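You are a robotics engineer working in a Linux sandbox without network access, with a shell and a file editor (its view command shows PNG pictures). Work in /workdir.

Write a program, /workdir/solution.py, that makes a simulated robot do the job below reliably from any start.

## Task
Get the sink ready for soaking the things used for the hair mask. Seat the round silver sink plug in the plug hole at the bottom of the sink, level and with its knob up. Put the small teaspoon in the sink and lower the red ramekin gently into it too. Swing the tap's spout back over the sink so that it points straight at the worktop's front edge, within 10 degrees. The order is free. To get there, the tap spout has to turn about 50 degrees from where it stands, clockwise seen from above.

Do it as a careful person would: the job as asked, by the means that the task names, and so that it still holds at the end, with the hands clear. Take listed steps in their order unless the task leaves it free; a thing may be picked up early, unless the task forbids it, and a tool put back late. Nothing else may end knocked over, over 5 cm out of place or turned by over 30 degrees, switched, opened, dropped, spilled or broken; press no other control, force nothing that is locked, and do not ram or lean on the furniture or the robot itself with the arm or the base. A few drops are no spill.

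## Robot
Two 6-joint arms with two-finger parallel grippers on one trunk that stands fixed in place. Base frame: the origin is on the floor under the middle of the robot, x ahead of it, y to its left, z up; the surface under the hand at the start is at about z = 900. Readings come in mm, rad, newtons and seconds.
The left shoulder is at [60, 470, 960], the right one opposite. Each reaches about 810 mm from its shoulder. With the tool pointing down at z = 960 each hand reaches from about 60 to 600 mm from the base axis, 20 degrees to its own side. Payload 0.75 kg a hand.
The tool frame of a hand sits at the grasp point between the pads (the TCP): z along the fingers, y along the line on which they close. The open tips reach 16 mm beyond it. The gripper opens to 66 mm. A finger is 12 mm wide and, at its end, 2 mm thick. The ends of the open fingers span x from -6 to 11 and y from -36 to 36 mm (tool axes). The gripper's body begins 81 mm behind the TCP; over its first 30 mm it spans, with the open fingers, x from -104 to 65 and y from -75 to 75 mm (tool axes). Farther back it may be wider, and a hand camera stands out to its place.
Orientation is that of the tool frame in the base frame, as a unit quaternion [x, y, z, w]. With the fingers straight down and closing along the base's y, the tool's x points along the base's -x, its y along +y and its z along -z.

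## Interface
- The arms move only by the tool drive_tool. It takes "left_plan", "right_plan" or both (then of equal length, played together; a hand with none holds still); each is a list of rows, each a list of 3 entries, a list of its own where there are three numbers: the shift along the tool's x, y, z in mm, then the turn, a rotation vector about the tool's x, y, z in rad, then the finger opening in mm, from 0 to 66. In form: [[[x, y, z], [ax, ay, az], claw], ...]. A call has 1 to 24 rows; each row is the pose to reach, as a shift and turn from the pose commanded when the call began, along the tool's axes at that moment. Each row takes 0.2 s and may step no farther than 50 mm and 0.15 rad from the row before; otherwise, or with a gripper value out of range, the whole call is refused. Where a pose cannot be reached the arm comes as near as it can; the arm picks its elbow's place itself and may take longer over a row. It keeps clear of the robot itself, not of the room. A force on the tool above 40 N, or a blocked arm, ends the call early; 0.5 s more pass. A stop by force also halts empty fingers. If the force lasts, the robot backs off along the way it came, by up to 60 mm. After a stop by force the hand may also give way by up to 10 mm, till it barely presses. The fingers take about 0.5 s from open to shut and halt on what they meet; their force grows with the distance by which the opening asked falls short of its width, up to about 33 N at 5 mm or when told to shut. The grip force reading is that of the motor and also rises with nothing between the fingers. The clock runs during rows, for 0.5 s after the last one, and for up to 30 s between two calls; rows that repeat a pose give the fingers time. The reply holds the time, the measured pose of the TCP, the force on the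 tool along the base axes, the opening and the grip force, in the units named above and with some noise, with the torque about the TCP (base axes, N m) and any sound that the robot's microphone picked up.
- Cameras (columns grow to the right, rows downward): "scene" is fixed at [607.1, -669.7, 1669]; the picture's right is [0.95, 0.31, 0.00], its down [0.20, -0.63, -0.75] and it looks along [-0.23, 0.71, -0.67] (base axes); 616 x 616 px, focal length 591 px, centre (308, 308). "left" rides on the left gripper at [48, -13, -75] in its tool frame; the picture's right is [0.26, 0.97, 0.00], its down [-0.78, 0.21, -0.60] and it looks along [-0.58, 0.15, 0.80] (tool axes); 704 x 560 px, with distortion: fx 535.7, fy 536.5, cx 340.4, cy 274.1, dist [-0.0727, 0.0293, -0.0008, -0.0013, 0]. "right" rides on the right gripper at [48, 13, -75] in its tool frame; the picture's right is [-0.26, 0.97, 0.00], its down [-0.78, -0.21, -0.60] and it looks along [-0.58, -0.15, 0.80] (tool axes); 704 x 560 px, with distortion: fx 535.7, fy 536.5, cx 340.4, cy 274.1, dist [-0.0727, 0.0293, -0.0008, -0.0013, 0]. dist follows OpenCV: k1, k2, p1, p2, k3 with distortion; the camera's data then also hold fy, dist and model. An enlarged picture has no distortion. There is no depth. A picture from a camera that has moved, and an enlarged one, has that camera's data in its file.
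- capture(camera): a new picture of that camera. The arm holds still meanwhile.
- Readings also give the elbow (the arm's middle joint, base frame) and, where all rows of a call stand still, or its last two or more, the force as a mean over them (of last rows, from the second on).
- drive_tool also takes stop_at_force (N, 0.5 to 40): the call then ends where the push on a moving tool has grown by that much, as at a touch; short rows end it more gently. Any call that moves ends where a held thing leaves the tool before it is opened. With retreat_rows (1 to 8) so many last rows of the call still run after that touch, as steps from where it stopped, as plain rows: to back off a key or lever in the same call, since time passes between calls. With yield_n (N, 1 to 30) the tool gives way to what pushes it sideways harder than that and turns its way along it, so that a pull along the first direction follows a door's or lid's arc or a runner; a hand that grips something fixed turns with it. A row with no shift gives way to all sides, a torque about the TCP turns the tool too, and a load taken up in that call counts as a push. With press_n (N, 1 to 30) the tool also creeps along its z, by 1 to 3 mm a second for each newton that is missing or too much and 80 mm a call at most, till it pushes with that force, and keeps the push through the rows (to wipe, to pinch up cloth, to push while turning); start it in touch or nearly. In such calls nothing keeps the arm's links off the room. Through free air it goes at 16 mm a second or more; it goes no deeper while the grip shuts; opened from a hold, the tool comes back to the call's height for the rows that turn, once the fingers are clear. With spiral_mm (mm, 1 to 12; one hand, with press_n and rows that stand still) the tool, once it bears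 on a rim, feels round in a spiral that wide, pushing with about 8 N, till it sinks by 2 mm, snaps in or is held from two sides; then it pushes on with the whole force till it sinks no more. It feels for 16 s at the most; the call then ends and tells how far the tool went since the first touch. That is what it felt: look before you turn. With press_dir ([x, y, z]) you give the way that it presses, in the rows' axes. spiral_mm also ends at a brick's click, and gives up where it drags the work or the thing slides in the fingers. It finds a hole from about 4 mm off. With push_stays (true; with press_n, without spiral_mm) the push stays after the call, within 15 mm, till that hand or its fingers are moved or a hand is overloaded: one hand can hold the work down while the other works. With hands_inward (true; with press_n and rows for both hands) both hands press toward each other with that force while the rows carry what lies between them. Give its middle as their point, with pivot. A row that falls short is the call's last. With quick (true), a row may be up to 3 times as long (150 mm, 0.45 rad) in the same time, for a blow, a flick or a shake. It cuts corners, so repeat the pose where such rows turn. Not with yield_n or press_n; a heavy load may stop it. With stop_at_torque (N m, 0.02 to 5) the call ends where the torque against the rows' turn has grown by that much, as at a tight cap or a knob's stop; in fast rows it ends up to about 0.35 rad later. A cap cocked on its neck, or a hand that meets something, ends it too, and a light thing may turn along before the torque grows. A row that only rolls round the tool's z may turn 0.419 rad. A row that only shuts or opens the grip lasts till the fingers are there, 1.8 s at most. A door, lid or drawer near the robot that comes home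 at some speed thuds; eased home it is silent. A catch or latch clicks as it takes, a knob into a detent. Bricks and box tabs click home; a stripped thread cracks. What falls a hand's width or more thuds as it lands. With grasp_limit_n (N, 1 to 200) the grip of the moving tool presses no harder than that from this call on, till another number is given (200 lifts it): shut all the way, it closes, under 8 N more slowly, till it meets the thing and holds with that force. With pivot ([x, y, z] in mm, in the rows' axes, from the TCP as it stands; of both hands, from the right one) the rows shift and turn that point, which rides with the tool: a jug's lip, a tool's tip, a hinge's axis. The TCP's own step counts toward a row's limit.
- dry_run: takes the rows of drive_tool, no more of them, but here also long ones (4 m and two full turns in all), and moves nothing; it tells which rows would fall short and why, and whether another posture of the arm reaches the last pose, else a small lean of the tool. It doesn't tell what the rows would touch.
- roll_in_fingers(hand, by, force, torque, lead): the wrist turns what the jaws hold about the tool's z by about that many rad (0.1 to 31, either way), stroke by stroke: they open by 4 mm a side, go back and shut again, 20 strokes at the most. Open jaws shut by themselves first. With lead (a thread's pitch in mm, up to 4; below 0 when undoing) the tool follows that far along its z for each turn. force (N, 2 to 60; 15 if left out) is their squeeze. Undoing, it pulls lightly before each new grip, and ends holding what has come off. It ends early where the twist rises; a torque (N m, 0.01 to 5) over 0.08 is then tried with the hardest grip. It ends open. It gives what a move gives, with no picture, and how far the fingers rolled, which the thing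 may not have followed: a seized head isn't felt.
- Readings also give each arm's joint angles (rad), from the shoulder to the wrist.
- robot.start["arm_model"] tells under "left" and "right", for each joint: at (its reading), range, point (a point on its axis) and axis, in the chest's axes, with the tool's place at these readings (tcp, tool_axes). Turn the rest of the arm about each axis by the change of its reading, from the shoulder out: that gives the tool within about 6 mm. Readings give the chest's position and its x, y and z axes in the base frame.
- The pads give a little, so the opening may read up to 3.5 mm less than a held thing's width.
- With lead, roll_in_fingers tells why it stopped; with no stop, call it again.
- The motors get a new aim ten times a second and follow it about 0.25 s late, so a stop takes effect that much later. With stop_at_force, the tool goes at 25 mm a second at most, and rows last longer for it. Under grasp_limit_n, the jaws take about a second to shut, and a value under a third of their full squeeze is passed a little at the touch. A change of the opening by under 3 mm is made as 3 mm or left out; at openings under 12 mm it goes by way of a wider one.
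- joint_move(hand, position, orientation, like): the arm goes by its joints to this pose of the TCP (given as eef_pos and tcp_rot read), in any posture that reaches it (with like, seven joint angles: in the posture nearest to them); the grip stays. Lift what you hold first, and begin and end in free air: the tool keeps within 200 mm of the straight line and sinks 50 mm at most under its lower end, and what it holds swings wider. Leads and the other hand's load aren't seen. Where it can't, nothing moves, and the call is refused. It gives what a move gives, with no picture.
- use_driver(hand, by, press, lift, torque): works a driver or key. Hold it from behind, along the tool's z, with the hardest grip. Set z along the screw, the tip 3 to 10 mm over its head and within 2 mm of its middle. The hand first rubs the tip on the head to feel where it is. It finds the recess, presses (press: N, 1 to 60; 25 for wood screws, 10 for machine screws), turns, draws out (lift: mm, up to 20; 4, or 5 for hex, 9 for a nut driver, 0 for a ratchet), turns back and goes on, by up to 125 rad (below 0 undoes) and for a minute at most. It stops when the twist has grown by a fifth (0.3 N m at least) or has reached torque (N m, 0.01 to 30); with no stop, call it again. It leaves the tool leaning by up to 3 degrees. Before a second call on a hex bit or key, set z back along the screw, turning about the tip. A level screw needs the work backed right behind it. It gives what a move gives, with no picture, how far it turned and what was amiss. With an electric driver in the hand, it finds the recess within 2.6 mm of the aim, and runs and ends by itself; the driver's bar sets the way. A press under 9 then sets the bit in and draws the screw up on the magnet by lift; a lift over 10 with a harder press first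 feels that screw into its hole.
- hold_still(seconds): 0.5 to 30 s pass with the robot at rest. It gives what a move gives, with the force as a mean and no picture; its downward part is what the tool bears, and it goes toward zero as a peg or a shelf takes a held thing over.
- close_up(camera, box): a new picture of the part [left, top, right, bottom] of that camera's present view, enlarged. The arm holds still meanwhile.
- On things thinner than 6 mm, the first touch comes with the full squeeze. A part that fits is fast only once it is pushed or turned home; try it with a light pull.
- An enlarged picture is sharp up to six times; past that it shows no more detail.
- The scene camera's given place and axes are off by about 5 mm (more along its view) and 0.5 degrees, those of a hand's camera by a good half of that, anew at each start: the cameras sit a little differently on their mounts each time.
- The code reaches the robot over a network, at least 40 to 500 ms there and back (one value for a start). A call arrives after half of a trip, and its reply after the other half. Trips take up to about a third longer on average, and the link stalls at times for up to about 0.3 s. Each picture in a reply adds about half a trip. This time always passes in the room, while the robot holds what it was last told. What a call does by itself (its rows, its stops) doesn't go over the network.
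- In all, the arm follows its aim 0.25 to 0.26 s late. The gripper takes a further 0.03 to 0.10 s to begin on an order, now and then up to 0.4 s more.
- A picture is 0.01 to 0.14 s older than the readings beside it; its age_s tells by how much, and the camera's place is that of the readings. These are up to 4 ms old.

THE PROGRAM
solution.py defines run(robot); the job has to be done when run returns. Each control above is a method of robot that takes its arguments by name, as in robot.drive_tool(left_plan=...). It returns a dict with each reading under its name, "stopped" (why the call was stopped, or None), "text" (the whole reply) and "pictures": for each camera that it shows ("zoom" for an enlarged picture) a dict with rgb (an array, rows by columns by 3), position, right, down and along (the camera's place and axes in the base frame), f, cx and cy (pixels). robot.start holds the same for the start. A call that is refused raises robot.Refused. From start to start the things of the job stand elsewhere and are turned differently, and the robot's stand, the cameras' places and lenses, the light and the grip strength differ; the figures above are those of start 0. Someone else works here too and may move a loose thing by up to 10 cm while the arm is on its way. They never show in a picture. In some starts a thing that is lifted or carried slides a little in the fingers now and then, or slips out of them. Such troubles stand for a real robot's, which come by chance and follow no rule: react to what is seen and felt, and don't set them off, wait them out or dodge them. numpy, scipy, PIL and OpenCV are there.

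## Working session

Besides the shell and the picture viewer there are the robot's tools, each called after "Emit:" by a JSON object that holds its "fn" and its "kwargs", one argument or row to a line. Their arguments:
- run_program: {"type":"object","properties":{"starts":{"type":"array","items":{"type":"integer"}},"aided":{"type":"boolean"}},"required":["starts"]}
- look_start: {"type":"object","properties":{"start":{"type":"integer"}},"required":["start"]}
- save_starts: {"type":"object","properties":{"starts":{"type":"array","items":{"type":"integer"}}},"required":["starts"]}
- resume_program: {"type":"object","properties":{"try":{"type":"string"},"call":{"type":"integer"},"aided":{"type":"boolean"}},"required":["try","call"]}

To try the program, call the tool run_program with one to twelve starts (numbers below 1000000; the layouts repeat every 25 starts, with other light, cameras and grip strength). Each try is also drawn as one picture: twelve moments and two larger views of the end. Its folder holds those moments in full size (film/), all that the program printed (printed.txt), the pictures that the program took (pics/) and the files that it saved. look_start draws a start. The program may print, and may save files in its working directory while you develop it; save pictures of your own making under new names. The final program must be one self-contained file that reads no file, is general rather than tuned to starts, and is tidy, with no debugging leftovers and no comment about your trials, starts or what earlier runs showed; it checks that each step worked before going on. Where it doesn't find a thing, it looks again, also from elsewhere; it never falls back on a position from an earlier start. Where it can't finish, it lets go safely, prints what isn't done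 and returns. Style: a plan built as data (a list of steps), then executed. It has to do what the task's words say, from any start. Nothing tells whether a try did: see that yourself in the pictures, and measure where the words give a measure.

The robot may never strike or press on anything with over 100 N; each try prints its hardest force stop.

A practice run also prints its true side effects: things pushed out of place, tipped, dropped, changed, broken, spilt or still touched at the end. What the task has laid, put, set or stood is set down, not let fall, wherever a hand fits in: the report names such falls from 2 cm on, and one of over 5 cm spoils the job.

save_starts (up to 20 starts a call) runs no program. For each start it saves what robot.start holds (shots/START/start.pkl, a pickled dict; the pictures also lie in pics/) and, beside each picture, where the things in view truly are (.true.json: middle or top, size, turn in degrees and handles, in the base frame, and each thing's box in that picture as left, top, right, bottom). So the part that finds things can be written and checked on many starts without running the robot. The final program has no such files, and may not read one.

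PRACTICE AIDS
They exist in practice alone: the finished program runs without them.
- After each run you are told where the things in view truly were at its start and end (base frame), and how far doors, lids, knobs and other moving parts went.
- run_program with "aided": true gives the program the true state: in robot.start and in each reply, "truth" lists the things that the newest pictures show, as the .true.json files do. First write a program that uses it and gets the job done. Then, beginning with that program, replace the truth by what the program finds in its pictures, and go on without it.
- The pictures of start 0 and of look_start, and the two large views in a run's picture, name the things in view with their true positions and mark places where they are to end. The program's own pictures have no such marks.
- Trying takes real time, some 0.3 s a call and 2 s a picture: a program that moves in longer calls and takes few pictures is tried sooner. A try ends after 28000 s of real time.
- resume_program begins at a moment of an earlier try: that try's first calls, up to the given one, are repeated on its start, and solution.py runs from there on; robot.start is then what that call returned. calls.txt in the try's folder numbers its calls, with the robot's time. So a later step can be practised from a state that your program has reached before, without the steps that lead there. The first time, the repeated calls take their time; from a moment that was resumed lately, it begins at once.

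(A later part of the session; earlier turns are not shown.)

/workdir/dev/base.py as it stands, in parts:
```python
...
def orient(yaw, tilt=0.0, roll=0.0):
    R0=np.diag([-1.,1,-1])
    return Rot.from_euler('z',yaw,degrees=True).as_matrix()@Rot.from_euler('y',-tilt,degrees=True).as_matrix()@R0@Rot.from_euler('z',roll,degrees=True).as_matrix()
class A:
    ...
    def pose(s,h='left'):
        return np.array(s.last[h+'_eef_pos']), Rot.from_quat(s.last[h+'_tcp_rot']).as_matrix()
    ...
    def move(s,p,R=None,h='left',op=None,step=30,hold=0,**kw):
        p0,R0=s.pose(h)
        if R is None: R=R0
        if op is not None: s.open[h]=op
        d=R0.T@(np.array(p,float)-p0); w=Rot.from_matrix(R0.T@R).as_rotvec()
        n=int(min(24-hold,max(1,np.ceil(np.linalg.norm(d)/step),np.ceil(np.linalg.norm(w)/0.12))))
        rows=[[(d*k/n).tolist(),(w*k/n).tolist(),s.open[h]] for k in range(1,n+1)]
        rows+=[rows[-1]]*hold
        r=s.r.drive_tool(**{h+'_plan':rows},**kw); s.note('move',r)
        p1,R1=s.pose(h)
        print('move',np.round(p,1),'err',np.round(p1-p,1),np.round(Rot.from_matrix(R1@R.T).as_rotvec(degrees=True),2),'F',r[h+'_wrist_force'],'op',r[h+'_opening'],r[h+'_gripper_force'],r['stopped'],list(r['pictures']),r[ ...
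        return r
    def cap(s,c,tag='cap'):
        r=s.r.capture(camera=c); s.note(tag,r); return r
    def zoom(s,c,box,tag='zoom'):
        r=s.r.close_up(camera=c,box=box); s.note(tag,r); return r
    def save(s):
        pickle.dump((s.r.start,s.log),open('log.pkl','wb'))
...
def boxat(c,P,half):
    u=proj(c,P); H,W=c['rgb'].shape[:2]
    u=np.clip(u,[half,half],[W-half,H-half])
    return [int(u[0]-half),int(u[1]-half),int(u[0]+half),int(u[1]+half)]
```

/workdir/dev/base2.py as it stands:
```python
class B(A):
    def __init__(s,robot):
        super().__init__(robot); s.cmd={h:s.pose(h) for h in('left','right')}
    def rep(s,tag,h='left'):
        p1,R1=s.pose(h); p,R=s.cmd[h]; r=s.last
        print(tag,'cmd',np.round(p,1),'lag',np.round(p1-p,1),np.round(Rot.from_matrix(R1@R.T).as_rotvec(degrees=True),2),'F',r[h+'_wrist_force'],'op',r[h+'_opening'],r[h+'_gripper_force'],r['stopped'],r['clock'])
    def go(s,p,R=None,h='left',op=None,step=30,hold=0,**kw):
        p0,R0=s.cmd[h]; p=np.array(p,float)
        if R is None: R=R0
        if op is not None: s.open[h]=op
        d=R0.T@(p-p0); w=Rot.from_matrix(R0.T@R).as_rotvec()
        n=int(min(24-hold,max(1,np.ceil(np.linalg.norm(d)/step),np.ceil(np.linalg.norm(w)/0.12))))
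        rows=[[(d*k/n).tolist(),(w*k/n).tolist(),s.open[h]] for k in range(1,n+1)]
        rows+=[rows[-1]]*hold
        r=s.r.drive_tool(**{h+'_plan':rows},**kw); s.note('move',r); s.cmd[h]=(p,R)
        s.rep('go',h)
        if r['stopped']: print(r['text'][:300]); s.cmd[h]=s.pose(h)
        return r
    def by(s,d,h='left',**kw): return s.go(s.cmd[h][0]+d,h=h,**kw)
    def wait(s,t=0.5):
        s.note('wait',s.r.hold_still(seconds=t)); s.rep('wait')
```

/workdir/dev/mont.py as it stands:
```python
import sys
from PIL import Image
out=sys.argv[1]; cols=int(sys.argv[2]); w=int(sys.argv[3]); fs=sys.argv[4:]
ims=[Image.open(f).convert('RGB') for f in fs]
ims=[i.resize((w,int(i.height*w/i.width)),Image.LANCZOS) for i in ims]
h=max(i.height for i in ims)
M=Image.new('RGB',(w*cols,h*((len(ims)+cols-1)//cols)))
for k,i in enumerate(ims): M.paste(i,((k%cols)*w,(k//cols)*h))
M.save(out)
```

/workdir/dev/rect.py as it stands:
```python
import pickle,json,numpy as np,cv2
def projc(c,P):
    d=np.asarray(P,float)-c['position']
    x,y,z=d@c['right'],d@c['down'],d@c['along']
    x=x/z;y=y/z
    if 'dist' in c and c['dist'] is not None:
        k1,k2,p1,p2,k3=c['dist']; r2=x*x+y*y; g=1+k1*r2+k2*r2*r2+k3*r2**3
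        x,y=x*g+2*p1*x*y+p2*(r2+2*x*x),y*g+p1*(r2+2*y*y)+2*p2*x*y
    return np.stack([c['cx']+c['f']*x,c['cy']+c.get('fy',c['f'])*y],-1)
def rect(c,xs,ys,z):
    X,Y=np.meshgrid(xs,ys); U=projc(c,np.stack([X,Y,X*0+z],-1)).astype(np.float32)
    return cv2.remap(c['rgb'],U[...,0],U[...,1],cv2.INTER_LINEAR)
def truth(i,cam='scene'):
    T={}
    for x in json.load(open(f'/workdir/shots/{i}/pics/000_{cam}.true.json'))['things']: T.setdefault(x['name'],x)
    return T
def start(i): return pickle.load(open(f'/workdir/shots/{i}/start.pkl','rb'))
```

Emit:
{"fn": "run_program", "kwargs": {
  "starts": [5]
}}

```text
start 5: the program ran to its end; ended at 91 s after 86 calls; force stops 1, the hardest at 50 N; side effects: none; picture: runs/004_start5/film.png
truly, at the start (base frame, mm): plug middle [275.0, 124.0, 913.0], turned -9.0 degrees; kitchen sink plug hole top [575.0, 278.0, 730.0], turned -90.0 degrees; teaspoon middle [277.0, 263.0, 908.0], turned 43.0 degrees; sink bowl middle [547.0, 278.0, 742.0], turned -90.0 degrees; ramekin middle [342.0, -146.0, 923.0], turned 129.0 degrees; tap spout middle [730.0, 218.0, 1172.0], turned to 50.0 degrees (shut 0.0, open 60.0); dish brush middle [420.0, 625.0, 920.0], turned 2.0 degrees; ramekin middle [550.0, -375.0, 923.0], turned -90.0 degrees; silicone spatula middle [518.0, -590.0, 906.0], turned -87.0 degrees; kitchen scale tare button middle [523.0, -281.0, 919.0], slid to -0.0 (shut 0.0, open 2.0); egg bowl middle [675.0, -490.0, 934.0], turned -90.0 degrees; egg middle [680.0, -469.0, 927.0], turned 84.0 degrees; egg middle [680.0, -510.0, 928.0], turned -83.0 degrees; sponge middle [650.0, 615.0, 916.0]
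truly, at the end (base frame, mm): plug middle [275.0, 124.0, 913.0], turned -9.0 degrees; kitchen sink plug hole top [575.0, 278.0, 730.0], turned -90.0 degrees; teaspoon middle [277.0, 263.0, 908.0], turned 43.0 degrees; sink bowl middle [547.0, 278.0, 742.0], turned -90.0 degrees; ramekin middle [342.0, -146.0, 923.0], turned 129.0 degrees; tap spout middle [730.0, 218.0, 1172.0], turned to 50.0 degrees (shut 0.0, open 60.0); dish brush middle [420.0, 625.0, 920.0], turned 2.0 degrees; tap lever middle [780.0, 218.0, 972.0], turned to 0.0 degrees (shut 0.0, open 40.0); ramekin middle [550.0, -375.0, 923.0], turned -90.0 degrees; silicone spatula middle [518.0, -590.0, 906.0], turned -87.0 degrees; sponge middle [650.0, 615.0, 916.0]; kitchen scale tare button middle [523.0, -281.0, 919.0], slid to -0.0 (shut 0.0, open 2.0); egg bowl middle [675.0, -490.0, 934.0], turned -90.0 degrees; egg middle [680.0, -469.0, 927.0], turned 84.0 degrees; egg middle [680.0, -510.0, 928.0], turned -83.0 degrees
truly, parts that move: tap spout turns from 0 (shut) to 60 (open) degrees: 50 at the start, 50 to 50 on the way, 50 at the end; kitchen scale tare button slides from 0 (shut) to 2 (open) mm: -0 at the start, -0 to -0 on the way, -0 at the end; tap lever turns from 0 (shut) to 40 (open) degrees: 0 at the start, 0 to 0 on the way, 0 at the end
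 None 69.3
go cmd [557. 285. 800.] lag [ 1.4 -0.7  1.6] [ 0.32 -0.17 -0.15] F [8.1, -2.3, 2.7] op 66.1 0.0 None 70.2
go cmd [555. 285. 800.] lag [ 0.9  0.2 -1.3] [ 0.38  0.17 -0.17] F [11.8, -3.3, 1.3] op 66.1 0.2 None 71.2
go cmd [555. 287. 800.] lag [-0.4 -1.5 -3.4] [ 0.42  0.39 -0.15] F [12.0, -4.6, 1.0] op 66.1 0.1 None 72.1
go cmd [555. 289. 800.] lag [-0.9 -1.9 -4.5] [ 0.57  0.6  -0.28] F [12.8, -4.0, -0.8] op 66.1 0.2 None 73.0
go cmd [555. 291. 800.] lag [-1.5 -1.7 -5.8] [ 0.59  0.71 -0.04] F [14.3, -5.8, -0.9] op 66.1 0.1 None 73.9
go cmd [555. 289. 800.] lag [-1.6  0.4 -5.9] [ 0.59  0.71 -0.04] F [8.6, -3.1, -1.9] op 66.1 0.1 None 74.9
go cmd [555. 287. 800.] lag [-1.6  2.4 -5.8] [ 0.59  0.71 -0.04] F [0.3, 0.9, -0.7] op 66.1 0.1 None 75.8
go cmd [555. 285. 800.] lag [-2.2  2.3 -5.8] [ 0.59  0.71 -0.17] F [-8.7, 3.9, -2.1] op 66.1 0.0 None 76.8
go cmd [555. 285. 798.] lag [-2.1  1.6 -3.5] [ 0.57  0.6  -0.17] F [-9.7, 2.7, 1.0] op 66.1 0.2 None 77.7
go cmd [555. 285. 796.] lag [-1.8  1.5 -1.4] [ 0.57  0.6  -0.17] F [-9.8, 4.3, 1.1] op 66.1 0.1 None 78.6
go cmd [555. 285. 794.] lag [-1.4  1.   0.6] [ 0.42  0.39 -0.17] F [-11.8, 4.7, 2.1] op 66.1 0.1 None 79.6
go cmd [555. 285. 796.] lag [-1.2  0.8 -1.3] [ 0.42  0.39 -0.17] F [-4.0, 1.5, 1.6] op 66.1 0.0 None 80.5
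go cmd [555. 285. 798.] lag [-1.1  0.7 -3.2] [ 0.4   0.28 -0.17] F [-7.6, 3.1, -0.1] op 66.1 0.0 None 81.5
go cmd [555. 285. 800.] lag [-1.3  0.8 -5.1] [ 0.42  0.39 -0.17] F [-9.8, 5.3, -2.1] op 66.1 0.0 None 82.4
go cmd [520. 330. 790.] lag [ -2.9  -1.  -13.2] [ 0.73  1.5  -0.17] F [18.1, -6.9, -6.8] op 66.1 0.1 None 83.5
go cmd [520. 330. 730.] lag [-0.6 -1.5 43.3] [ 0.29  0.3  -0.17] F [-5.1, 1.3, -1.8] op 66.1 0.0 stopped in row 7 (left hand): the force on the tool changed by as much as was asked; the commanded pose now lies on the row's line, as far along as the tool got 85.7
clock: 85.7
left_eef_pos: [519.4, 328.5, 773.3]
left_tcp_rot: [0.175, 0.984, 0.002, -0.003]
left_wrist_force: [-5.1, 1.3, -1.8]
left_wrist_torque: [-0.09, -0.38, 0.0]
left_opening: 66.1
left_gripper_force: 0.0
left_joint angles: [0.3, 0.703, 0.0, 1.499, -0.005, 0.944, -0.049]
left_elbow: [289.0, 399
wait cmd [519.4 328.5 773.3] lag [0.  0.3 0.1] [0. 0. 0.] F [6.9, -2.6, -2.0] op 66.1 0.1 None 87.0
go cmd [519.4 328.5 823.3] lag [ -5.7   2.1 -13.5] [0.47 1.31 0.  ] F [-0.1, 0.0, -7.9] op 66.1 0.0 None 88.5
go cmd [ 450.  300. 1000.] lag [  0.2   2.  -10.7] [0.63 0.94 0.  ] F [1.7, 0.5, -8.3] op 66.1 0.1 None 90.6
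```

```bash
cd /workdir && cat $(ls -d runs/* | tail -1)/printed.txt | tr -s ' ' | sed 's/op 66.0 0.[0-9] None//' | cut -c1-170
```

```text
go cmd [ 290. 420. 1000.] lag [1.4 1.7 1.9] [ 0.08 -0.35 0.52] F [5.0, -0.6, 5.2] op 66.1 0.1 None 1.9
wait cmd [ 290. 420. 1000.] lag [0.9 1.2 1.1] [ 0.08 -0.35 0.41] F [3.6, 0.8, 5.6] op 66.1 0.0 None 3.1
wait cmd [ 290. 420. 1000.] lag [0.8 1.2 0.9] [ 0.08 -0.35 0.29] F [3.0, 0.8, 4.9] op 66.1 0.0 None 4.4
wait cmd [ 290. 420. 1000.] lag [0.6 1.1 0.4] [-0.02 -0.23 0.29] F [0.9, 0.9, 3.8] op 66.1 0.0 None 7.1
go cmd [ 290. 420. 1000.] lag [0.5 1.1 0.3] [-0.02 -0.23 0.29] F [1.0, 0.0, 4.0] op 66.1 0.1 None 8.1
go cmd [ 290. 420. 1000.] lag [0.5 1. 0.2] [-0.02 -0.23 0.29] F [1.3, 0.3, 2.5] op 66.1 0.2 None 9.0
go cmd [ 292. 420. 1000.] lag [-1.5 1. 0.1] [-0.02 -0.23 0.18] F [-6.5, 1.8, -2.9] op 66.1 0.1 None 9.9
go cmd [ 294. 420. 1000.] lag [-2.3 0.6 -0.1] [-0.02 -0.23 0.07] F [-9.6, 1.3, -4.6] op 66.1 0.1 None 11.0
go cmd [ 296. 420. 1000.] lag [-2.9 0.4 0. ] [-0.01 -0.11 0.07] F [-10.3, 1.4, -3.4] op 66.1 0.0 None 11.9
go cmd [ 294. 420. 1000.] lag [-0.7 0.3 0.2] [-0.01 -0.11 0.07] F [-4.5, 0.9, -0.7] op 66.1 0.1 None 12.9
go cmd [ 292. 420. 1000.] lag [1.3 0.3 0.2] [-0.01 -0.11 0.07] F [3.4, -0.1, 1.2] op 66.1 0.1 None 13.9
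go cmd [ 290. 420. 1000.] lag [ 2.3 0.6 -1.1] [ 0.01 0.11 -0.05] F [10.2, -1.2, 3.2] op 66.1 0.0 None 14.8
go cmd [ 290. 422. 1000.] lag [ 1.8 -1.2 -1.5] [ 0.02 0.23 -0.05] F [10.0, -3.3, 1.0] op 66.1 0.0 None 15.7
go cmd [ 290. 424. 1000.] lag [ 2. -0.3 -1.8] [ 0.02 0.23 -0.06] F [9.8, -4.3, 1.8] op 66.1 0.0 None 16.7
go cmd [ 290. 426. 1000.] lag [ 2.3 -1. -1.8] [ 0.04 0.34 -0.05] F [11.6, -4.0, 1.4] op 66.1 0.1 None 17.6
go cmd [ 290. 424. 1000.] lag [ 2.1 1.1 -1.9] [ 0.04 0.34 -0.05] F [9.6, -0.8, 1.2] op 66.1 0.1 None 18.5
go cmd [ 290. 422. 1000.] lag [ 1.6 1. -2. ] [ 0.04 0.34 -0.17] F [9.3, -0.3, 0.4] op 66.1 0.1 None 19.5
go cmd [ 290. 420. 1000.] lag [ 0.9 1.4 -1.7] [ 0.04 0.34 -0.05] F [6.7, 0.2, -0.1] op 66.1 0.1 None 20.4
go cmd [290. 420. 998.] lag [1. 1.2 0. ] [ 0.02 0.23 -0.17] F [9.0, -0.9, 5.2] op 66.1 0.0 None 21.3
go cmd [290. 420. 996.] lag [0.6 1. 0.3] [ 0.02 0.23 -0.05] F [7.6, -0.8, 4.3] op 66.1 0.0 None 22.3
go cmd [290. 420. 994.] lag [0.6 1. 0.7] [0.01 0.11 0.07] F [6.4, -0.5, 5.2] op 66.1 0.0 None 23.2
go cmd [290. 420. 996.] lag [ 0.6 1. -1.5] [0.01 0.11 0.07] F [3.5, 0.5, -1.4] op 66.1 0.0 None 24.1
go cmd [290. 420. 998.] lag [-0.4 1. -3.6] [ 0.05 0.46 -0.17] F [0.4, 1.1, -6.2] op 66.1 0.0 None 25.0
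go cmd [ 290. 420. 1000.] lag [-0.8 1. -4.7] [ 0.05 0.46 -0.05] F [0.0, 1.4, -7.7] op 66.1 0.0 None 25.9
wait cmd [ 290. 420. 1000.] lag [-0.9 1. -4.2] [ 0.05 0.46 -0.05] F [0.1, 1.5, -7.3] op 66.1 0.1 None 27.2
go cmd [275. 420. 945.] lag [1.2 0.8 3.2] [-0.01 -0.11 -0.05] F [4.9, 0.6, 4.1] op 66.1 0.1 None 28.3
wait cmd [275. 420. 945.] lag [0.8 0.6 1.6] [-0.02 -0.23 -0.17] F [4.5, 0.4, 4.7] op 66.1 0.0 None 29.5
go cmd [275. 420. 942.] lag [1.5 0.7 3.4] [-0.05 -0.46 -0.06] F [1.4, -1.0, 6.5] op 66.1 0.0 None 30.9
go cmd [275. 420. 939.] lag [1. 0.6 4.1] [-0.2 -0.79 -0.06] F [0.2, 1.5, 7.1] op 66.1 0.0 None 31.8
go cmd [275. 420. 936.] lag [0.9 0.6 4.2] [-0.2 -0.79 -0.06] F [-0.4, 0.2, 7.0] op 66.1 0.0 None 32.7
go cmd [275. 420. 933.] lag [1. 0.6 4.1] [-0.2 -0.79 -0.06] F [-0.4, 1.2, 6.8] op 66.1 0.0 None 33.7
go cmd [275. 420. 930.] lag [0.7 0.6 4.4] [-0.2 -0.79 -0.06] F [0.2, 1.1, 7.4] op 66.1 0.1 None 34.6
go cmd [275. 420. 927.] lag [1.2 0.6 4.4] [-0.2 -0.79 -0.06] F [-0.3, 0.9, 6.5] op 66.1 0.0 None 35.5
go cmd [275. 420. 924.] lag [1.2 0.5 4.6] [-0.2 -0.79 -0.06] F [0.1, 2.1, 7.6] op 66.1 0.1 None 36.5
go cmd [275. 420. 921.] lag [1.2 0.1 4.2] [-0.2 -0.79 -0.06] F [-0.1, 1.1, 7.7] op 66.1 0.1 None 37.4
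go cmd [275. 420. 918.] lag [2.2 0.1 3.8] [-0.2 -0.79 -0.06] F [0.0, 0.9, 8.0] op 66.1 0.1 None 38.4
go cmd [275. 420. 915.] lag [1.7 0.4 4.1] [-0.2 -0.79 -0.06] F [-1.3, -0.7, 7.1] op 66.1 0.1 None 39.3
go cmd [275. 420. 912.] lag [2.5 0.2 4.3] [-0.2 -0.79 -0.06] F [-1.0, 0.0, 11.8] op 65.8 0.2 None 40.2
go cmd [275. 420. 909.] lag [2.8 0.1 7.2] [-0.21 -0.9 -0.4 ] F [0.6, 0.6, 24.5] op 65.5 0.1 None 41.2
go cmd [275. 420. 906.] lag [ 3. 0.2 10. ] [-0.22 -1.01 -0.4 ] F [-3.6, 3.0, 37.4] op 65.5 0.1 None 42.1
go cmd [275. 420. 903.] lag [ 2.8 0.1 13.4] [-0.35 -1.12 -0.17] F [-3.7, -0.6, 2.4] op 65.5 0.0 stopped in row 1 (left hand): the force on the tool passed its limit at 50
clock: 43.2
left_eef_pos: [277.8, 420.1, 916.4]
left_tcp_rot: [0.106, 0.994, -0.002, 0.01]
left_wrist_force: [-3.7, -0.6, 2.4]
left_wrist_torque: [0.3, -0.35, 0.09]
left_opening: 65.5
left_gripper_force: 0.0
left_joint angles: [0.223, -0.335, 0.0, 2.417, 0.002, 1.04, 0.009]
left_elbow: [19.0, 479.2,
go cmd [275. 420. 945.] lag [-1.4 0.8 -7.4] [ 0.11 1.03 -0.12] F [2.1, -0.5, -8.8] op 66.1 0.1 None 44.5
wait cmd [275. 420. 945.] lag [-1.5 0.6 -5.8] [ 0.11 1.03 -0.12] F [3.5, -0.7, -9.5] op 66.1 0.0 None 45.8
go cmd [275. 420. 895.] lag [ 0. 0.5 42.6] [ 0.05 0.46 -0.11] F [-0.6, 0.2, -4.6] op 66.1 0.1 stopped in row 3 (left hand): the force on the tool changed by as much as wa
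clock: 47.1
left_eef_pos: [275.0, 420.5, 937.6]
left_tcp_rot: [0.107, 0.994, -0.002, 0.006]
left_wrist_force: [-0.6, 0.2, -4.6]
left_wrist_torque: [-0.03, -0.44, 0.01]
left_opening: 66.1
left_gripper_force: 0.1
left_joint angles: [0.223, -0.377, 0.0, 2.372, 0.003, 1.136, 0.007]
left_elbow: [5.9, 482
wait cmd [275. 420.5 937.6] lag [0. 0. 0.1] [ 0.11 -0.01 0. ] F [2.6, 1.0, 0.1] op 66.1 0.1 None 48.4
go cmd [275. 420.5 937.6] lag [ 0.1 -0.1 0.1] [ 0.11 -0.01 0. ] F [2.4, 1.7, -0.2] op 66.1 0.1 None 49.4
go cmd [275. 420.5 967.6] lag [-1.5 0.1 -5. ] [0.29 0.55 0. ] F [3.4, 0.1, -8.2] op 66.1 0.0 None 50.6
go cmd [275. 420.5 997.6] lag [-1. -0.2 -3.5] [0.29 0.55 0. ] F [4.3, 1.1, -8.2] op 0.0 21.9 None 52.0
go cmd [275. 420.5 997.6] lag [-0.6 -0.5 -2.3] [0.25 0.2 0. ] F [5.4, 0.3, -5.2] op 19.9 0.1 None 53.9
go cmd [275. 420.5 997.6] lag [-0.5 -0.7 -1.9] [0.25 0.2 0. ] F [3.0, -1.6, -5.8] op 39.9 0.0 None 55.8
go cmd [ 450. 300. 1000.] lag [-2.2 1.5 3. ] [ 0.11 -0.72 0.42] F [-12.9, 5.8, -4.5] op 66.1 0.1 None 58.5
wait cmd [ 450. 300. 1000.] lag [-1.6 0.3 3.3] [ 0.13 -0.6 0.19] F [-13.8, 6.5, -5.2] op 66.1 0.2 None 59.8
go cmd [555. 285. 800.] lag [-2.4 -0.5 5. ] [ 0.36 0.05 -0.17] F [-17.1, 5.6, 3.2] op 66.1 0.1 None 62.1
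wait cmd [555. 285. 800.] lag [-1.4 -0.7 4.5] [ 0.32 -0.17 -0.15] F [-16.2, 5.2, 3.6] op 66.1 0.0 None 63.3
wait cmd [555. 285. 800.] lag [-1.1 -0.7 4.5] [ 0.32 -0.17 -0.04] F [-13.8, 5.0, 3.4] op 66.1 0.2 None 64.6
go cmd [555. 285. 800.] lag [-0.7 -0.9 4.5] [ 0.32 -0.17 -0.04] F [-13.2, 5.1, 3.3] op 66.1 0.1 None 65.5
go cmd [557. 285. 800.] lag [-1.2 -1.2 4.1] [ 0.19 -0.27 -0.17] F [-17.8, 5.9, 3.2] op 66.1 0.0 None 66.4
go cmd [559. 285. 800.] lag [-0.8 -1.7 4.5] [ 0.15 -0.49 -0.15] F [-19.2, 6.5, 3.1] op 66.1 0.0 None 67.4
go cmd [561. 285. 800.] lag [-0.7 -1.5 4. ] [ 0.15 -0.49 -0.15] F [-20.6, 6.6, 2.1] op 66.1 0.1 None 68.3
go cmd [559. 285. 800.] lag [ 1.4 -1.4 3.8] [ 0.17 -0.38 -0.15] F [5.3, -2.2, 3.5] op 66.1 0.1 None 69.3
go cmd [557. 285. 800.] lag [ 1.4 -0.7 1.6] [ 0.32 -0.17 -0.15] F [8.1, -2.3, 2.7] op 66.1 0.0 None 70.2
go cmd [555. 285. 800.] lag [ 0.9 0.2 -1.3] [ 0.38 0.17 -0.17] F [11.8, -3.3, 1.3] op 66.1 0.2 None 71.2
go cmd [555. 287. 800.] lag [-0.4 -1.5 -3.4] [ 0.42 0.39 -0.15] F [12.0, -4.6, 1.0] op 66.1 0.1 None 72.1
go cmd [555. 289. 800.] lag [-0.9 -1.9 -4.5] [ 0.57 0.6 -0.28] F [12.8, -4.0, -0.8] op 66.1 0.2 None 73.0
go cmd [555. 291. 800.] lag [-1.5 -1.7 -5.8] [ 0.59 0.71 -0.04] F [14.3, -5.8, -0.9] op 66.1 0.1 None 73.9
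go cmd [555. 289. 800.] lag [-1.6 0.4 -5.9] [ 0.59 0.71 -0.04] F [8.6, -3.1, -1.9] op 66.1 0.1 None 74.9
go cmd [555. 287. 800.] lag [-1.6 2.4 -5.8] [ 0.59 0.71 -0.04] F [0.3, 0.9, -0.7] op 66.1 0.1 None 75.8
go cmd [555. 285. 800.] lag [-2.2 2.3 -5.8] [ 0.59 0.71 -0.17] F [-8.7, 3.9, -2.1] op 66.1 0.0 None 76.8
go cmd [555. 285. 798.] lag [-2.1 1.6 -3.5] [ 0.57 0.6 -0.17] F [-9.7, 2.7, 1.0] op 66.1 0.2 None 77.7
go cmd [555. 285. 796.] lag [-1.8 1.5 -1.4] [ 0.57 0.6 -0.17] F [-9.8, 4.3, 1.1] op 66.1 0.1 None 78.6
go cmd [555. 285. 794.] lag [-1.4 1. 0.6] [ 0.42 0.39 -0.17] F [-11.8, 4.7, 2.1] op 66.1 0.1 None 79.6
go cmd [555. 285. 796.] lag [-1.2 0.8 -1.3] [ 0.42 0.39 -0.17] F [-4.0, 1.5, 1.6] op 66.1 0.0 None 80.5
go cmd [555. 285. 798.] lag [-1.1 0.7 -3.2] [ 0.4 0.28 -0.17] F [-7.6, 3.1, -0.1] op 66.1 0.0 None 81.5
go cmd [555. 285. 800.] lag [-1.3 0.8 -5.1] [ 0.42 0.39 -0.17] F [-9.8, 5.3, -2.1] op 66.1 0.0 None 82.4
go cmd [520. 330. 790.] lag [ -2.9 -1. -13.2] [ 0.73 1.5 -0.17] F [18.1, -6.9, -6.8] op 66.1 0.1 None 83.5
go cmd [520. 330. 730.] lag [-0.6 -1.5 43.3] [ 0.29 0.3 -0.17] F [-5.1, 1.3, -1.8] op 66.1 0.0 stopped in row 7 (left hand): the force on the tool changed by as much as w
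clock: 85.7
left_eef_pos: [519.4, 328.5, 773.3]
left_tcp_rot: [0.175, 0.984, 0.002, -0.003]
left_wrist_force: [-5.1, 1.3, -1.8]
left_wrist_torque: [-0.09, -0.38, 0.0]
left_opening: 66.1
left_gripper_force: 0.0
left_joint angles: [0.3, 0.703, 0.0, 1.499, -0.005, 0.944, -0.049]
left_elbow: [289.0, 399
wait cmd [519.4 328.5 773.3] lag [0. 0.3 0.1] [0. 0. 0.] F [6.9, -2.6, -2.0] op 66.1 0.1 None 87.0
go cmd [519.4 328.5 823.3] lag [ -5.7 2.1 -13.5] [0.47 1.31 0. ] F [-0.1, 0.0, -7.9] op 66.1 0.0 None 88.5
go cmd [ 450. 300. 1000.] lag [ 0.2 2. -10.7] [0.63 0.94 0. ] F [1.7, 0.5, -8.3] op 66.1 0.1 None 90.6
```

```bash
cd /workdir
cat > /tmp/a.py <<'E'
import sys; sys.path.insert(0,'/workdir/dev')
from rect import *
s,log=pickle.load(open('runs/003_start0/log.pkl','rb'))
def plane(c,o,u,us,zs):
    U,Z=np.meshgrid(us,zs); P=np.array(o)+U[...,None]*np.array(u)+Z[...,None]*np.array([0,0,1.])
    M=projc(c,P).astype(np.float32); im=cv2.remap(c['rgb'],M[...,0],M[...,1],cv2.INTER_LINEAR)
    im=np.ascontiguousarray((255*(im/255.)**0.6).astype(np.uint8))
    for k,x in enumerate(us):
        if abs(x%20)<1e-6: cv2.line(im,(k,0),(k,len(zs)),(0,160,0),1); cv2.putText(im,str(int(x)),(k-12,10),0,0.33,(255,255,0))
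    for k,x in enumerate(zs):
        if abs(x%20)<1e-6: cv2.line(im,(0,k),(len(us),k),(0,160,0),1); cv2.putText(im,str(int(x)),(0,k),0,0.33,(255,255,0))
    return im
a=plane(log[2][1]['pictures']['zoom'],[780,278,0],[np.cos(np.radians(230)),np.sin(np.radians(230)),0],np.arange(-60,240,.5),np.arange(1270,890,-.5))
b=plane(log[3][1]['pictures']['zoom'],[300.7,470,1158.4],[1,0,0],np.arange(-120,180,.5),np.arange(320,-60,-.5))
s,log=pickle.load(open('runs/004_start5/log.pkl','rb'))
P=[r['pictures']['left']['rgb'] for t,r in log if 'left' in r['pictures']]
g=lambda im:(255*(im/255.)**0.6).astype(np.uint8)
c=cv2.resize(np.vstack([g(P[3]),g(P[4])]),(478,760),interpolation=cv2.INTER_AREA)
cv2.imwrite('/tmp/a.png',np.hstack([a,b,c])[...,::-1])
E
python3 /tmp/a.py
```

```text
(no output)
```

View /tmp/a.png

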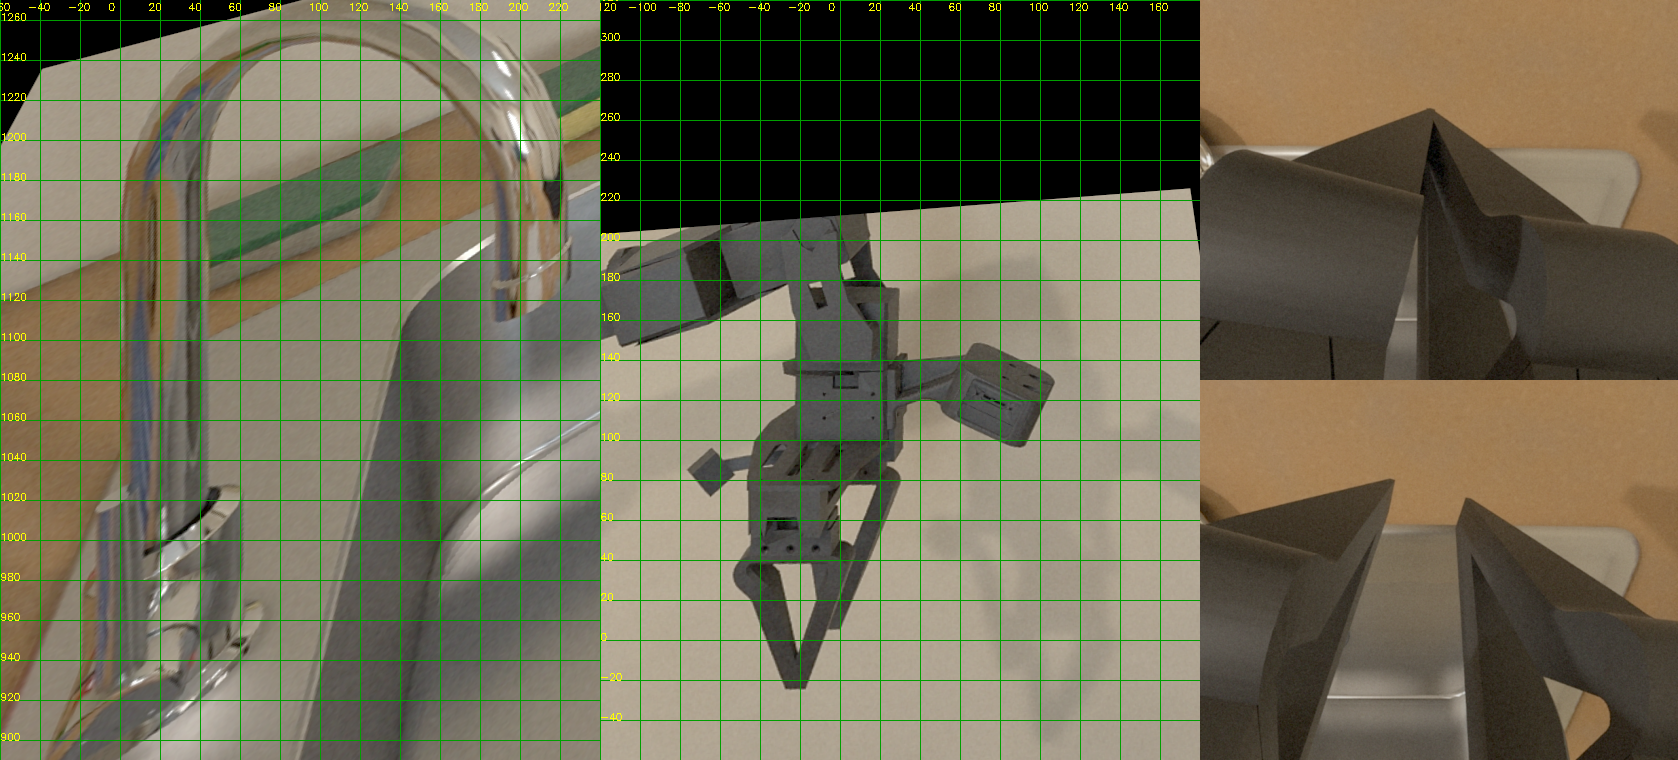

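```bash
cd /workdir
cat > dev/aided1.py <<'E'
SH={'left':np.array([60,470,960.]),'right':np.array([60,-470,960.])}
def az(p,h='left'): return np.degrees(np.arctan2(p[1]-SH[h][1],p[0]-SH[h][0]))
class C(B):
    def rep(s,tag,h='left'): pass
    def say(s,tag,h='left'): B.rep(s,tag,h)
    def to(s,p,R=None,h='left',tol=2,**kw):
        p=np.array(p,float); s.go(p,R,h,**kw)
        for i in range(4):
            e=p-s.pose(h)[0]
            if np.linalg.norm(e)<tol: break
            s.by(e,h)
    def down(s,p,zmin,h='left',step=2.5,f=5):
        fs=[]; tr=[]
        for i in range(40):
            q=s.pose(h)[0]
            if q[2]<=zmin: break
            e=np.array([*(0.6*(p[:2]-q[:2])),-step]); s.by(e,h)
            F=s.last[h+'_wrist_force'][2]; tr.append((round(float(s.pose(h)[0][2]),1),F))
            if len(fs)>=3 and F>np.median(fs[-3:])+f: break
            fs.append(F)
        print(' down',tr[-7:])
    def tr(s,name):
        return [x for x in s.r.start['truth'] if x['name']==name and (name!='ramekin' or x['centre'][1]>-290)][0]
    def now(s,name):
        r=s.cap('scene','scene_'+name); print(' now',[(x['centre'],x.get('tilt'),x.get('now')) for x in r['truth'] if x['name']==name])
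    def look(s,P,d,yaw,tag,ang=25,tilt=0,h='left'):
        R=orient(yaw,tilt); m=np.array([48-d*np.tan(np.radians(ang)),0,d-75]); s.go(np.array(P)-R@m,R,h); s.cap(h,tag)
def run(robot):
    a=C(robot)
    hole=np.array(a.tr('tap spout')['pivot'])-[205,0,262]; piv=hole+[205,0,0]
    sc=robot.start['pictures']['scene']
    for y in (-400,-200,0,200): a.zoom('scene',boxat(sc,hole+[-280,y,170],int(sc['f']*0.14)),'tile')
    y=az(hole)
    a.go(hole+[-150,40,330],orient(y)); a.cap('left','drain0')
    a.look(hole,250,y,'drain1'); a.look(hole,160,y,'drain2')
    a.go(hole+[-90,30,300],orient(y))
    P=np.array(a.tr('plug')['centre']); P[2]=905; y=az(P)
    a.look(P,250,y,'plug0'); a.look(P,160,y,'plug1')
    a.to([P[0],P[1],955],orient(y)); a.cap('left','plug2')
    a.down(P,930); a.cap('left','plug3'); a.by([0,0,0],op=0,hold=4); a.say('grip')
    a.by([0,0,50],step=12); a.cap('left','plug4'); a.say('lift'); a.now('plug')
    a.go([hole[0]-120,hole[1],975],orient(az(hole)))
    a.go(hole+[-20,0,110]); a.cap('left','plug5')
    a.to(hole+[0,0,55]); a.cap('left','plug6'); a.now('plug')
    a.down(hole,735); a.cap('left','plug7'); a.now('plug')
    a.by([0,0,-3]); a.say('press'); a.by([0,0,-3]); a.say('press'); a.now('plug'); a.by([0,0,6])
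    a.by([0,0,0],op=66,hold=3); a.cap('left','plug8'); a.by([0,0,40],step=12)
    a.look(hole,160,az(hole),'plug9'); a.look(hole,250,az(hole),'plug10'); a.now('plug')
    a.go(hole+[-90,30,300],orient(az(hole)))
    t=a.tr('teaspoon'); S=np.array(t['centre']); u=np.array([np.cos(np.radians(t['yaw'])),np.sin(np.radians(t['yaw'])),0])
    G=S-5*u; y=az(S)+(t['yaw']-az(S)+90)%180-90
    a.look(S,280,az(S),'spoon0',ang=22); a.look(S,200,y,'spoon1',ang=33)
    a.to([G[0],G[1],945],orient(y)); a.cap('left','spoon2'); a.by([0,0,0],op=30,hold=2)
    a.down(G,905); a.cap('left','spoon3'); a.by([0,0,1.5]); a.by([0,0,0],op=0,hold=4); a.say('grip')
    a.by([0,0,45],step=12); a.cap('left','spoon4'); a.say('lift'); a.now('teaspoon')
    D=hole+[-70,100,0]
    a.go([D[0],D[1],965],orient(-20)); a.go(D+[0,0,50]); a.cap('left','spoon5'); a.now('teaspoon')
    a.down(D,730); a.now('teaspoon'); a.by([0,0,0],op=30,hold=3); a.by([0,0,40],step=12); a.by([0,0,0],op=66,hold=2)
    a.look(D,200,-20,'spoon6',ang=33); a.go(hole+[-90,30,320],orient(az(hole)))
    Q=np.array(a.tr('ramekin')['centre']); Q[2]=946; y=az(Q); tilt=np.clip((np.linalg.norm((Q-SH['left'])[:2])-560)/3.4,0,40)
    print('tilt',tilt)
    a.look(Q,240,y,'ram0',ang=25,tilt=20)
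    R=orient(y,tilt); G=Q+42*R[:,1]; G[2]=938
    a.go(G-R[:,2]*70+20*(-R[:,1]),R); a.cap('left','ram1')
    a.to(G-R[:,2]*35,R); a.cap('left','ram2'); a.by([0,0,0],op=40,hold=2)
    a.to(G,R,step=8); a.cap('left','ram3'); a.by([0,0,0],op=0,hold=4); a.say('grip')
    a.by([0,0,45]-20*R[:,2]*[1,1,0],step=10); a.cap('left','ram4'); a.say('lift'); a.now('ramekin')
    D=hole+[-60,-110,0]; R=orient(-25,tilt); T=D+42*R[:,1]
    a.go([T[0],T[1],990],R); a.go(T+[0,0,70],step=20); a.cap('left','ram5'); a.now('ramekin')
    a.down(T,745); a.now('ramekin'); a.by([0,0,0],op=30,hold=3); a.by([0,0,50],step=12); a.cap('left','ram6');a.by([0,0,0],op=66,hold=2)
    a.go(hole+[-90,0,250],orient(az(hole))); a.cap('left','all')
    def tip(deg): return np.array([piv[0]-190*np.cos(np.radians(deg)),piv[1]-190*np.sin(np.radians(deg)),1140])
    a.go([piv[0]-340,piv[1],1120],orient(-10,60)); a.cap('left','tap0')
    R=orient(az(tip(50)),65)
    a.go(tip(50)-R[:,2]*100,R); a.cap('left','tap1')
    a.to(tip(50)-R[:,2]*40,R); a.cap('left','tap2')
    a.to(tip(50),R,step=10); a.cap('left','tap3'); a.by([0,0,0],op=0,hold=4); a.say('grip')
    for d in range(45,-6,-5):
        a.go(tip(d),orient(az(tip(d)),65),step=8); a.say(f'tap{d}')
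        if d%25==0: a.now('tap spout')
    a.by([0,0,0],op=66,hold=3); R=a.cmd['left'][1]; a.by(-R[:,2]*60); a.cap('left','tap4')
    a.go([piv[0]-340,piv[1],1120],orient(-10,60)); a.cap('left','tap5'); a.now('tap spout')
    a.go([300,470,1158],orient(0))
    a.save()
E
cat dev/base.py dev/base2.py dev/aided1.py > solution.py; sed -i "s/print(r\['text'\]\[:300\])/print(r['stopped'])/" solution.py
```

```text
(no output)
```

Emit:
{"fn": "run_program", "kwargs": {
  "starts": [0],
  "aided": true
}}

```text
start 0: the program ran to its end; ended at 279 s after 206 calls; force stops 0; side effects: none; picture: runs/005_start0/film.png
truly, at the start (base frame, mm): plug middle [268.0, 77.0, 913.0], turned 179.0 degrees; kitchen sink plug hole top [575.0, 278.0, 730.0], turned -90.0 degrees; teaspoon middle [290.0, 211.0, 907.0], turned 68.0 degrees; sink bowl middle [547.0, 278.0, 742.0], turned -90.0 degrees; ramekin middle [368.0, -95.0, 923.0], turned 171.0 degrees; tap spout middle [730.0, 218.0, 1172.0], turned to 50.0 degrees (shut 0.0, open 60.0); dish brush middle [420.0, 625.0, 920.0], turned 2.0 degrees; ramekin middle [550.0, -375.0, 923.0], turned -90.0 degrees; silicone spatula middle [518.0, -590.0, 906.0], turned -87.0 degrees; kitchen scale tare button middle [523.0, -281.0, 919.0], slid to -0.0 (shut 0.0, open 2.0); egg bowl middle [675.0, -490.0, 934.0], turned -90.0 degrees; egg middle [680.0, -469.0, 927.0], turned 84.0 degrees; egg middle [680.0, -510.0, 928.0], turned -83.0 degrees
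truly, at the end (base frame, mm): plug middle [266.0, 79.0, 913.0], turned -178.0 degrees; kitchen sink plug hole top [575.0, 278.0, 730.0], turned -90.0 degrees; teaspoon middle [501.0, 379.0, 737.0], turned 162.0 degrees; sink bowl middle [547.0, 278.0, 742.0], turned -90.0 degrees; ramekin middle [520.0, 169.0, 753.0], turned -152.0 degrees; tap spout middle [703.0, 286.0, 1172.0], turned to -6.0 degrees (shut 0.0, open 60.0); dish brush middle [420.0, 625.0, 920.0], turned 2.0 degrees; ramekin middle [550.0, -375.0, 923.0], turned -90.0 degrees; silicone spatula middle [518.0, -590.0, 906.0], turned -87.0 degrees; kitchen scale tare button middle [523.0, -281.0, 919.0], slid to -0.0 (shut 0.0, open 2.0); egg bowl middle [675.0, -490.0, 934.0], turned -90.0 degrees; egg middle [680.0, -469.0, 927.0], turned 84.0 degrees; egg middle [680.0, -510.0, 928.0], turned -83.0 degrees
truly, parts that move: tap spout turns from 0 (shut) to 60 (open) degrees: 50 at the start, -6 to 50 on the way, -6 at the end; kitchen scale tare button slides from 0 (shut) to 2 (open) mm: -0 at the start, -0 to -0 on the way, -0 at the end; tap lever turns from 0 (shut) to 40 (open) degrees: 0 at the start, 0 to 0 on the way, 0 at the end; kettle lid turns from 0 (shut) to 82 (open) degrees: -0 at the start, -0 to -0 on the way, -0 at the end
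9, 5.0] op 5.1 33.2 None 133.4
lift cmd [287.1 208.3 955. ] lag [-1.9  0.6 -9.2] [0.53 1.05 0.24] F [0.4, -1.3, -9.2] op 5.1 33.2 None 135.2
 now [([286.0, 214.0, 938.0], 1, None)]
 now [([499.0, 378.0, 775.0], 2, None)]
 down [(758.6, 4.6), (756.5, 6.0), (753.3, 4.2), (750.2, 5.6), (747.2, 6.3), (746.5, 9.6), (746.6, 15.2)]
 now [([501.0, 379.0, 737.0], 2, None)]
tilt 24.5580808066235
grip cmd [404.4 -77.1 934.8] lag [0.5 0.5 3.4] [-0.12  0.05 -0.14] F [-9.5, 14.8, 0.0] op 4.8 33.4 None 193.3
lift cmd [400.4 -69.8 979.8] lag [ -0.6  -0.  -24.4] [ 1.87  1.29 -0.3 ] F [-2.2, 5.9, -9.4] op 4.8 32.2 None 195.4
 now [([365.0, -88.0, 943.0], 2, None), ([550.0, -375.0, 923.0], 0, None)]
 now [([517.0, 167.0, 788.0], 1, None), ([550.0, -375.0, 923.0], 0, None)]
 down [(776.9, 4.2), (774.7, 3.9), (773.5, 4.3), (771.5, 4.0), (771.0, 3.4), (769.7, 5.5), (769.5, 10.6)]
 now [([520.0, 169.0, 754.0], 1, None), ([550.0, -375.0, 923.0], 0, None)]
grip cmd [ 661.   130.3 1139.1] lag [-3.4 -0.6  0.9] [-0.81  0.3  -0.22] F [-8.5, 2.7, 0.3] op 22.1 32.9 None 248.8
tap45 cmd [ 645.6  143.6 1140. ] lag [ 0.1 -3.1 -0.3] [-0.58 -0.19 -0.46] F [19.4, -13.0, 12.4] op 22.1 32.5 None 250.4
tap40 cmd [ 634.5  155.9 1140. ] lag [ 0.1 -2.6 -0.6] [-0.65 -0.11 -0.55] F [18.0, -10.4, 11.6] op 21.4 32.8 None 252.1
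tap35 cmd [ 624.4  169.  1140. ] lag [ 0.3 -1.8 -0.4] [-0.47 -0.36 -0.45] F [16.8, -10.8, 10.8] op 20.4 33.2 None 253.7
tap30 cmd [ 615.5  183.  1140. ] lag [ 1.1 -1.3 -0.6] [-0.17 -0.15 -0.47] F [16.9, -10.7, 10.0] op 20.1 33.0 None 255.3
tap25 cmd [ 607.8  197.7 1140. ] lag [ 1.9  0.1 -0.5] [-0.13 -0.35 -0.62] F [18.7, -7.9, 11.6] op 19.7 33.2 None 256.8
 now [([708.0, 247.0, 1172.0], None, 23.1)]
tap20 cmd [ 601.5  213.  1140. ] lag [ 3.   1.  -0.9] [-0.09 -0.6  -0.49] F [17.5, -8.1, 6.3] op 19.4 33.3 None 259.3
tap15 cmd [ 596.5  228.8 1140. ] lag [ 3.7  2.  -0.6] [-0.14 -0.66 -0.3 ] F [21.6, -7.4, 10.3] op 19.4 32.9 None 260.9
tap10 cmd [ 592.9  245.  1140. ] lag [ 4.3  2.  -0.8] [ 0.03 -0.5  -0.28] F [22.8, -7.7, 10.8] op 19.4 32.7 None 262.6
tap5 cmd [ 590.7  261.4 1140. ] lag [ 4.7  2.  -1.1] [-0.26 -0.68 -0.23] F [25.2, -6.5, 10.2] op 19.4 32.8 None 264.2
tap0 cmd [ 590.  278. 1140.] lag [ 4.3 -0.9 -1. ] [-0.01 -0.6  -0.39] F [24.0, -8.9, 7.7] op 19.7 33.4 None 265.9
 now [([702.0, 280.0, 1172.0], None, -1.2)]
tap-5 cmd [ 590.7  294.6 1140. ] lag [ 3.7 -1.3 -1. ] [-0.08 -0.82 -0.65] F [26.3, -8.8, 10.9] op 20.1 32.5 None 268.1
 now [([703.0, 286.0, 1172.0], None, -6.0)]
```

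```bash
cd /workdir; cat $(ls -d runs/* | tail -1)/printed.txt | tr -s ' ' | head -26| cut -c1-200
```

```text
 down [(941.1, 6.2), (938.8, 5.0), (937.8, 7.2), (935.2, 6.0), (932.0, 6.6), (930.3, 6.5), (927.7, 6.3)]
grip cmd [266.9 76.8 926.2] lag [1.6 0. 0.2] [ 0.37 -0.49 0.1 ] F [0.8, -1.9, 7.5] op 19.4 33.3 None 47.1
lift cmd [266.9 76.8 976.2] lag [ 0.4 2.1 -19.4] [2.58 0.72 0.1 ] F [0.3, 0.2, -8.7] op 6.5 0.1 None 49.2
 now [([266.0, 79.0, 913.0], 0, None)]
stopped in row 1 (left hand): the held thing left the tool; the commanded pose is now the measured one
 now [([266.0, 79.0, 913.0], 0, None)]
 down [(755.0, 4.4), (753.0, 4.9), (748.2, 4.1), (747.3, 5.2), (746.1, 6.2), (746.0, 9.7), (745.9, 12.8)]
 now [([266.0, 79.0, 913.0], 0, None)]
press cmd [575.2 283.8 733.6] lag [-0.4 -6.4 12.2] [-1.04 -0.18 0.16] F [-22.9, 9.4, 17.3] op 0.0 26.1 None 85.2
press cmd [575.2 283.8 730.6] lag [-0.3 -6.3 15.1] [-1.04 -0.18 0.16] F [-26.1, 10.2, 20.3] op 0.0 25.6 None 86.5
 now [([266.0, 79.0, 913.0], 0, None)]
 now [([266.0, 79.0, 913.0], 0, None)]
 down [(929.7, 6.5), (927.6, 6.9), (924.4, 6.7), (922.2, 7.3), (919.6, 6.7), (917.1, 6.3), (915.5, 13.7)]
grip cmd [287.1 208.3 910. ] lag [ 0.3 -1.6 5.4] [-0.98 -0.39 0.24] F [-2.2, 3.9, 5.0] op 5.1 33.2 None 133.4
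lift cmd [287.1 208.3 955. ] lag [-1.9 0.6 -9.2] [0.53 1.05 0.24] F [0.4, -1.3, -9.2] op 5.1 33.2 None 135.2
 now [([286.0, 214.0, 938.0], 1, None)]
 now [([499.0, 378.0, 775.0], 2, None)]
 down [(758.6, 4.6), (756.5, 6.0), (753.3, 4.2), (750.2, 5.6), (747.2, 6.3), (746.5, 9.6), (746.6, 15.2)]
 now [([501.0, 379.0, 737.0], 2, None)]
tilt 24.5580808066235
grip cmd [404.4 -77.1 934.8] lag [0.5 0.5 3.4] [-0.12 0.05 -0.14] F [-9.5, 14.8, 0.0] op 4.8 33.4 None 193.3
lift cmd [400.4 -69.8 979.8] lag [ -0.6 -0. -24.4] [ 1.87 1.29 -0.3 ] F [-2.2, 5.9, -9.4] op 4.8 32.2 None 195.4
 now [([365.0, -88.0, 943.0], 2, None), ([550.0, -375.0, 923.0], 0, None)]
 now [([517.0, 167.0, 788.0], 1, None), ([550.0, -375.0, 923.0], 0, None)]
 down [(776.9, 4.2), (774.7, 3.9), (773.5, 4.3), (771.5, 4.0), (771.0, 3.4), (769.7, 5.5), (769.5, 10.6)]
 now [([520.0, 169.0, 754.0], 1, None), ([550.0, -375.0, 923.0], 0, None)]
```

```bash
cd /workdir && cat > dev/show.py <<'E'
import sys,pickle,cv2,numpy as np
run,cols,w=sys.argv[1],int(sys.argv[2]),int(sys.argv[3]); tags=sys.argv[4:]
s,log=pickle.load(open(run+'/log.pkl','rb'))
ims=[]
for g in tags:
  for t,r in log:
    if t==g:
        for p in r['pictures'].values():
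            im=(255*(p['rgb']/255.)**0.75).astype(np.uint8); im=cv2.resize(im,(w,int(w*.8)),interpolation=cv2.INTER_AREA); cv2.putText(im,t,(5,18),0,.6,(0,255,0),2); ims.append(im)
while len(ims)%cols: ims.append(ims[0]*0)
cv2.imwrite('/tmp/a.png',np.vstack([np.hstack(ims[k:k+cols]) for k in range(0,len(ims),cols)])[...,::-1])
E
python3 dev/show.py runs/005_start0 4 440 plug1 plug2 plug3 plug4 spoon1 spoon2 spoon4 spoon6 ram0 ram1 ram2 ram4 tap0 tap1 tap3 tap5
```

```text
(no output)
```

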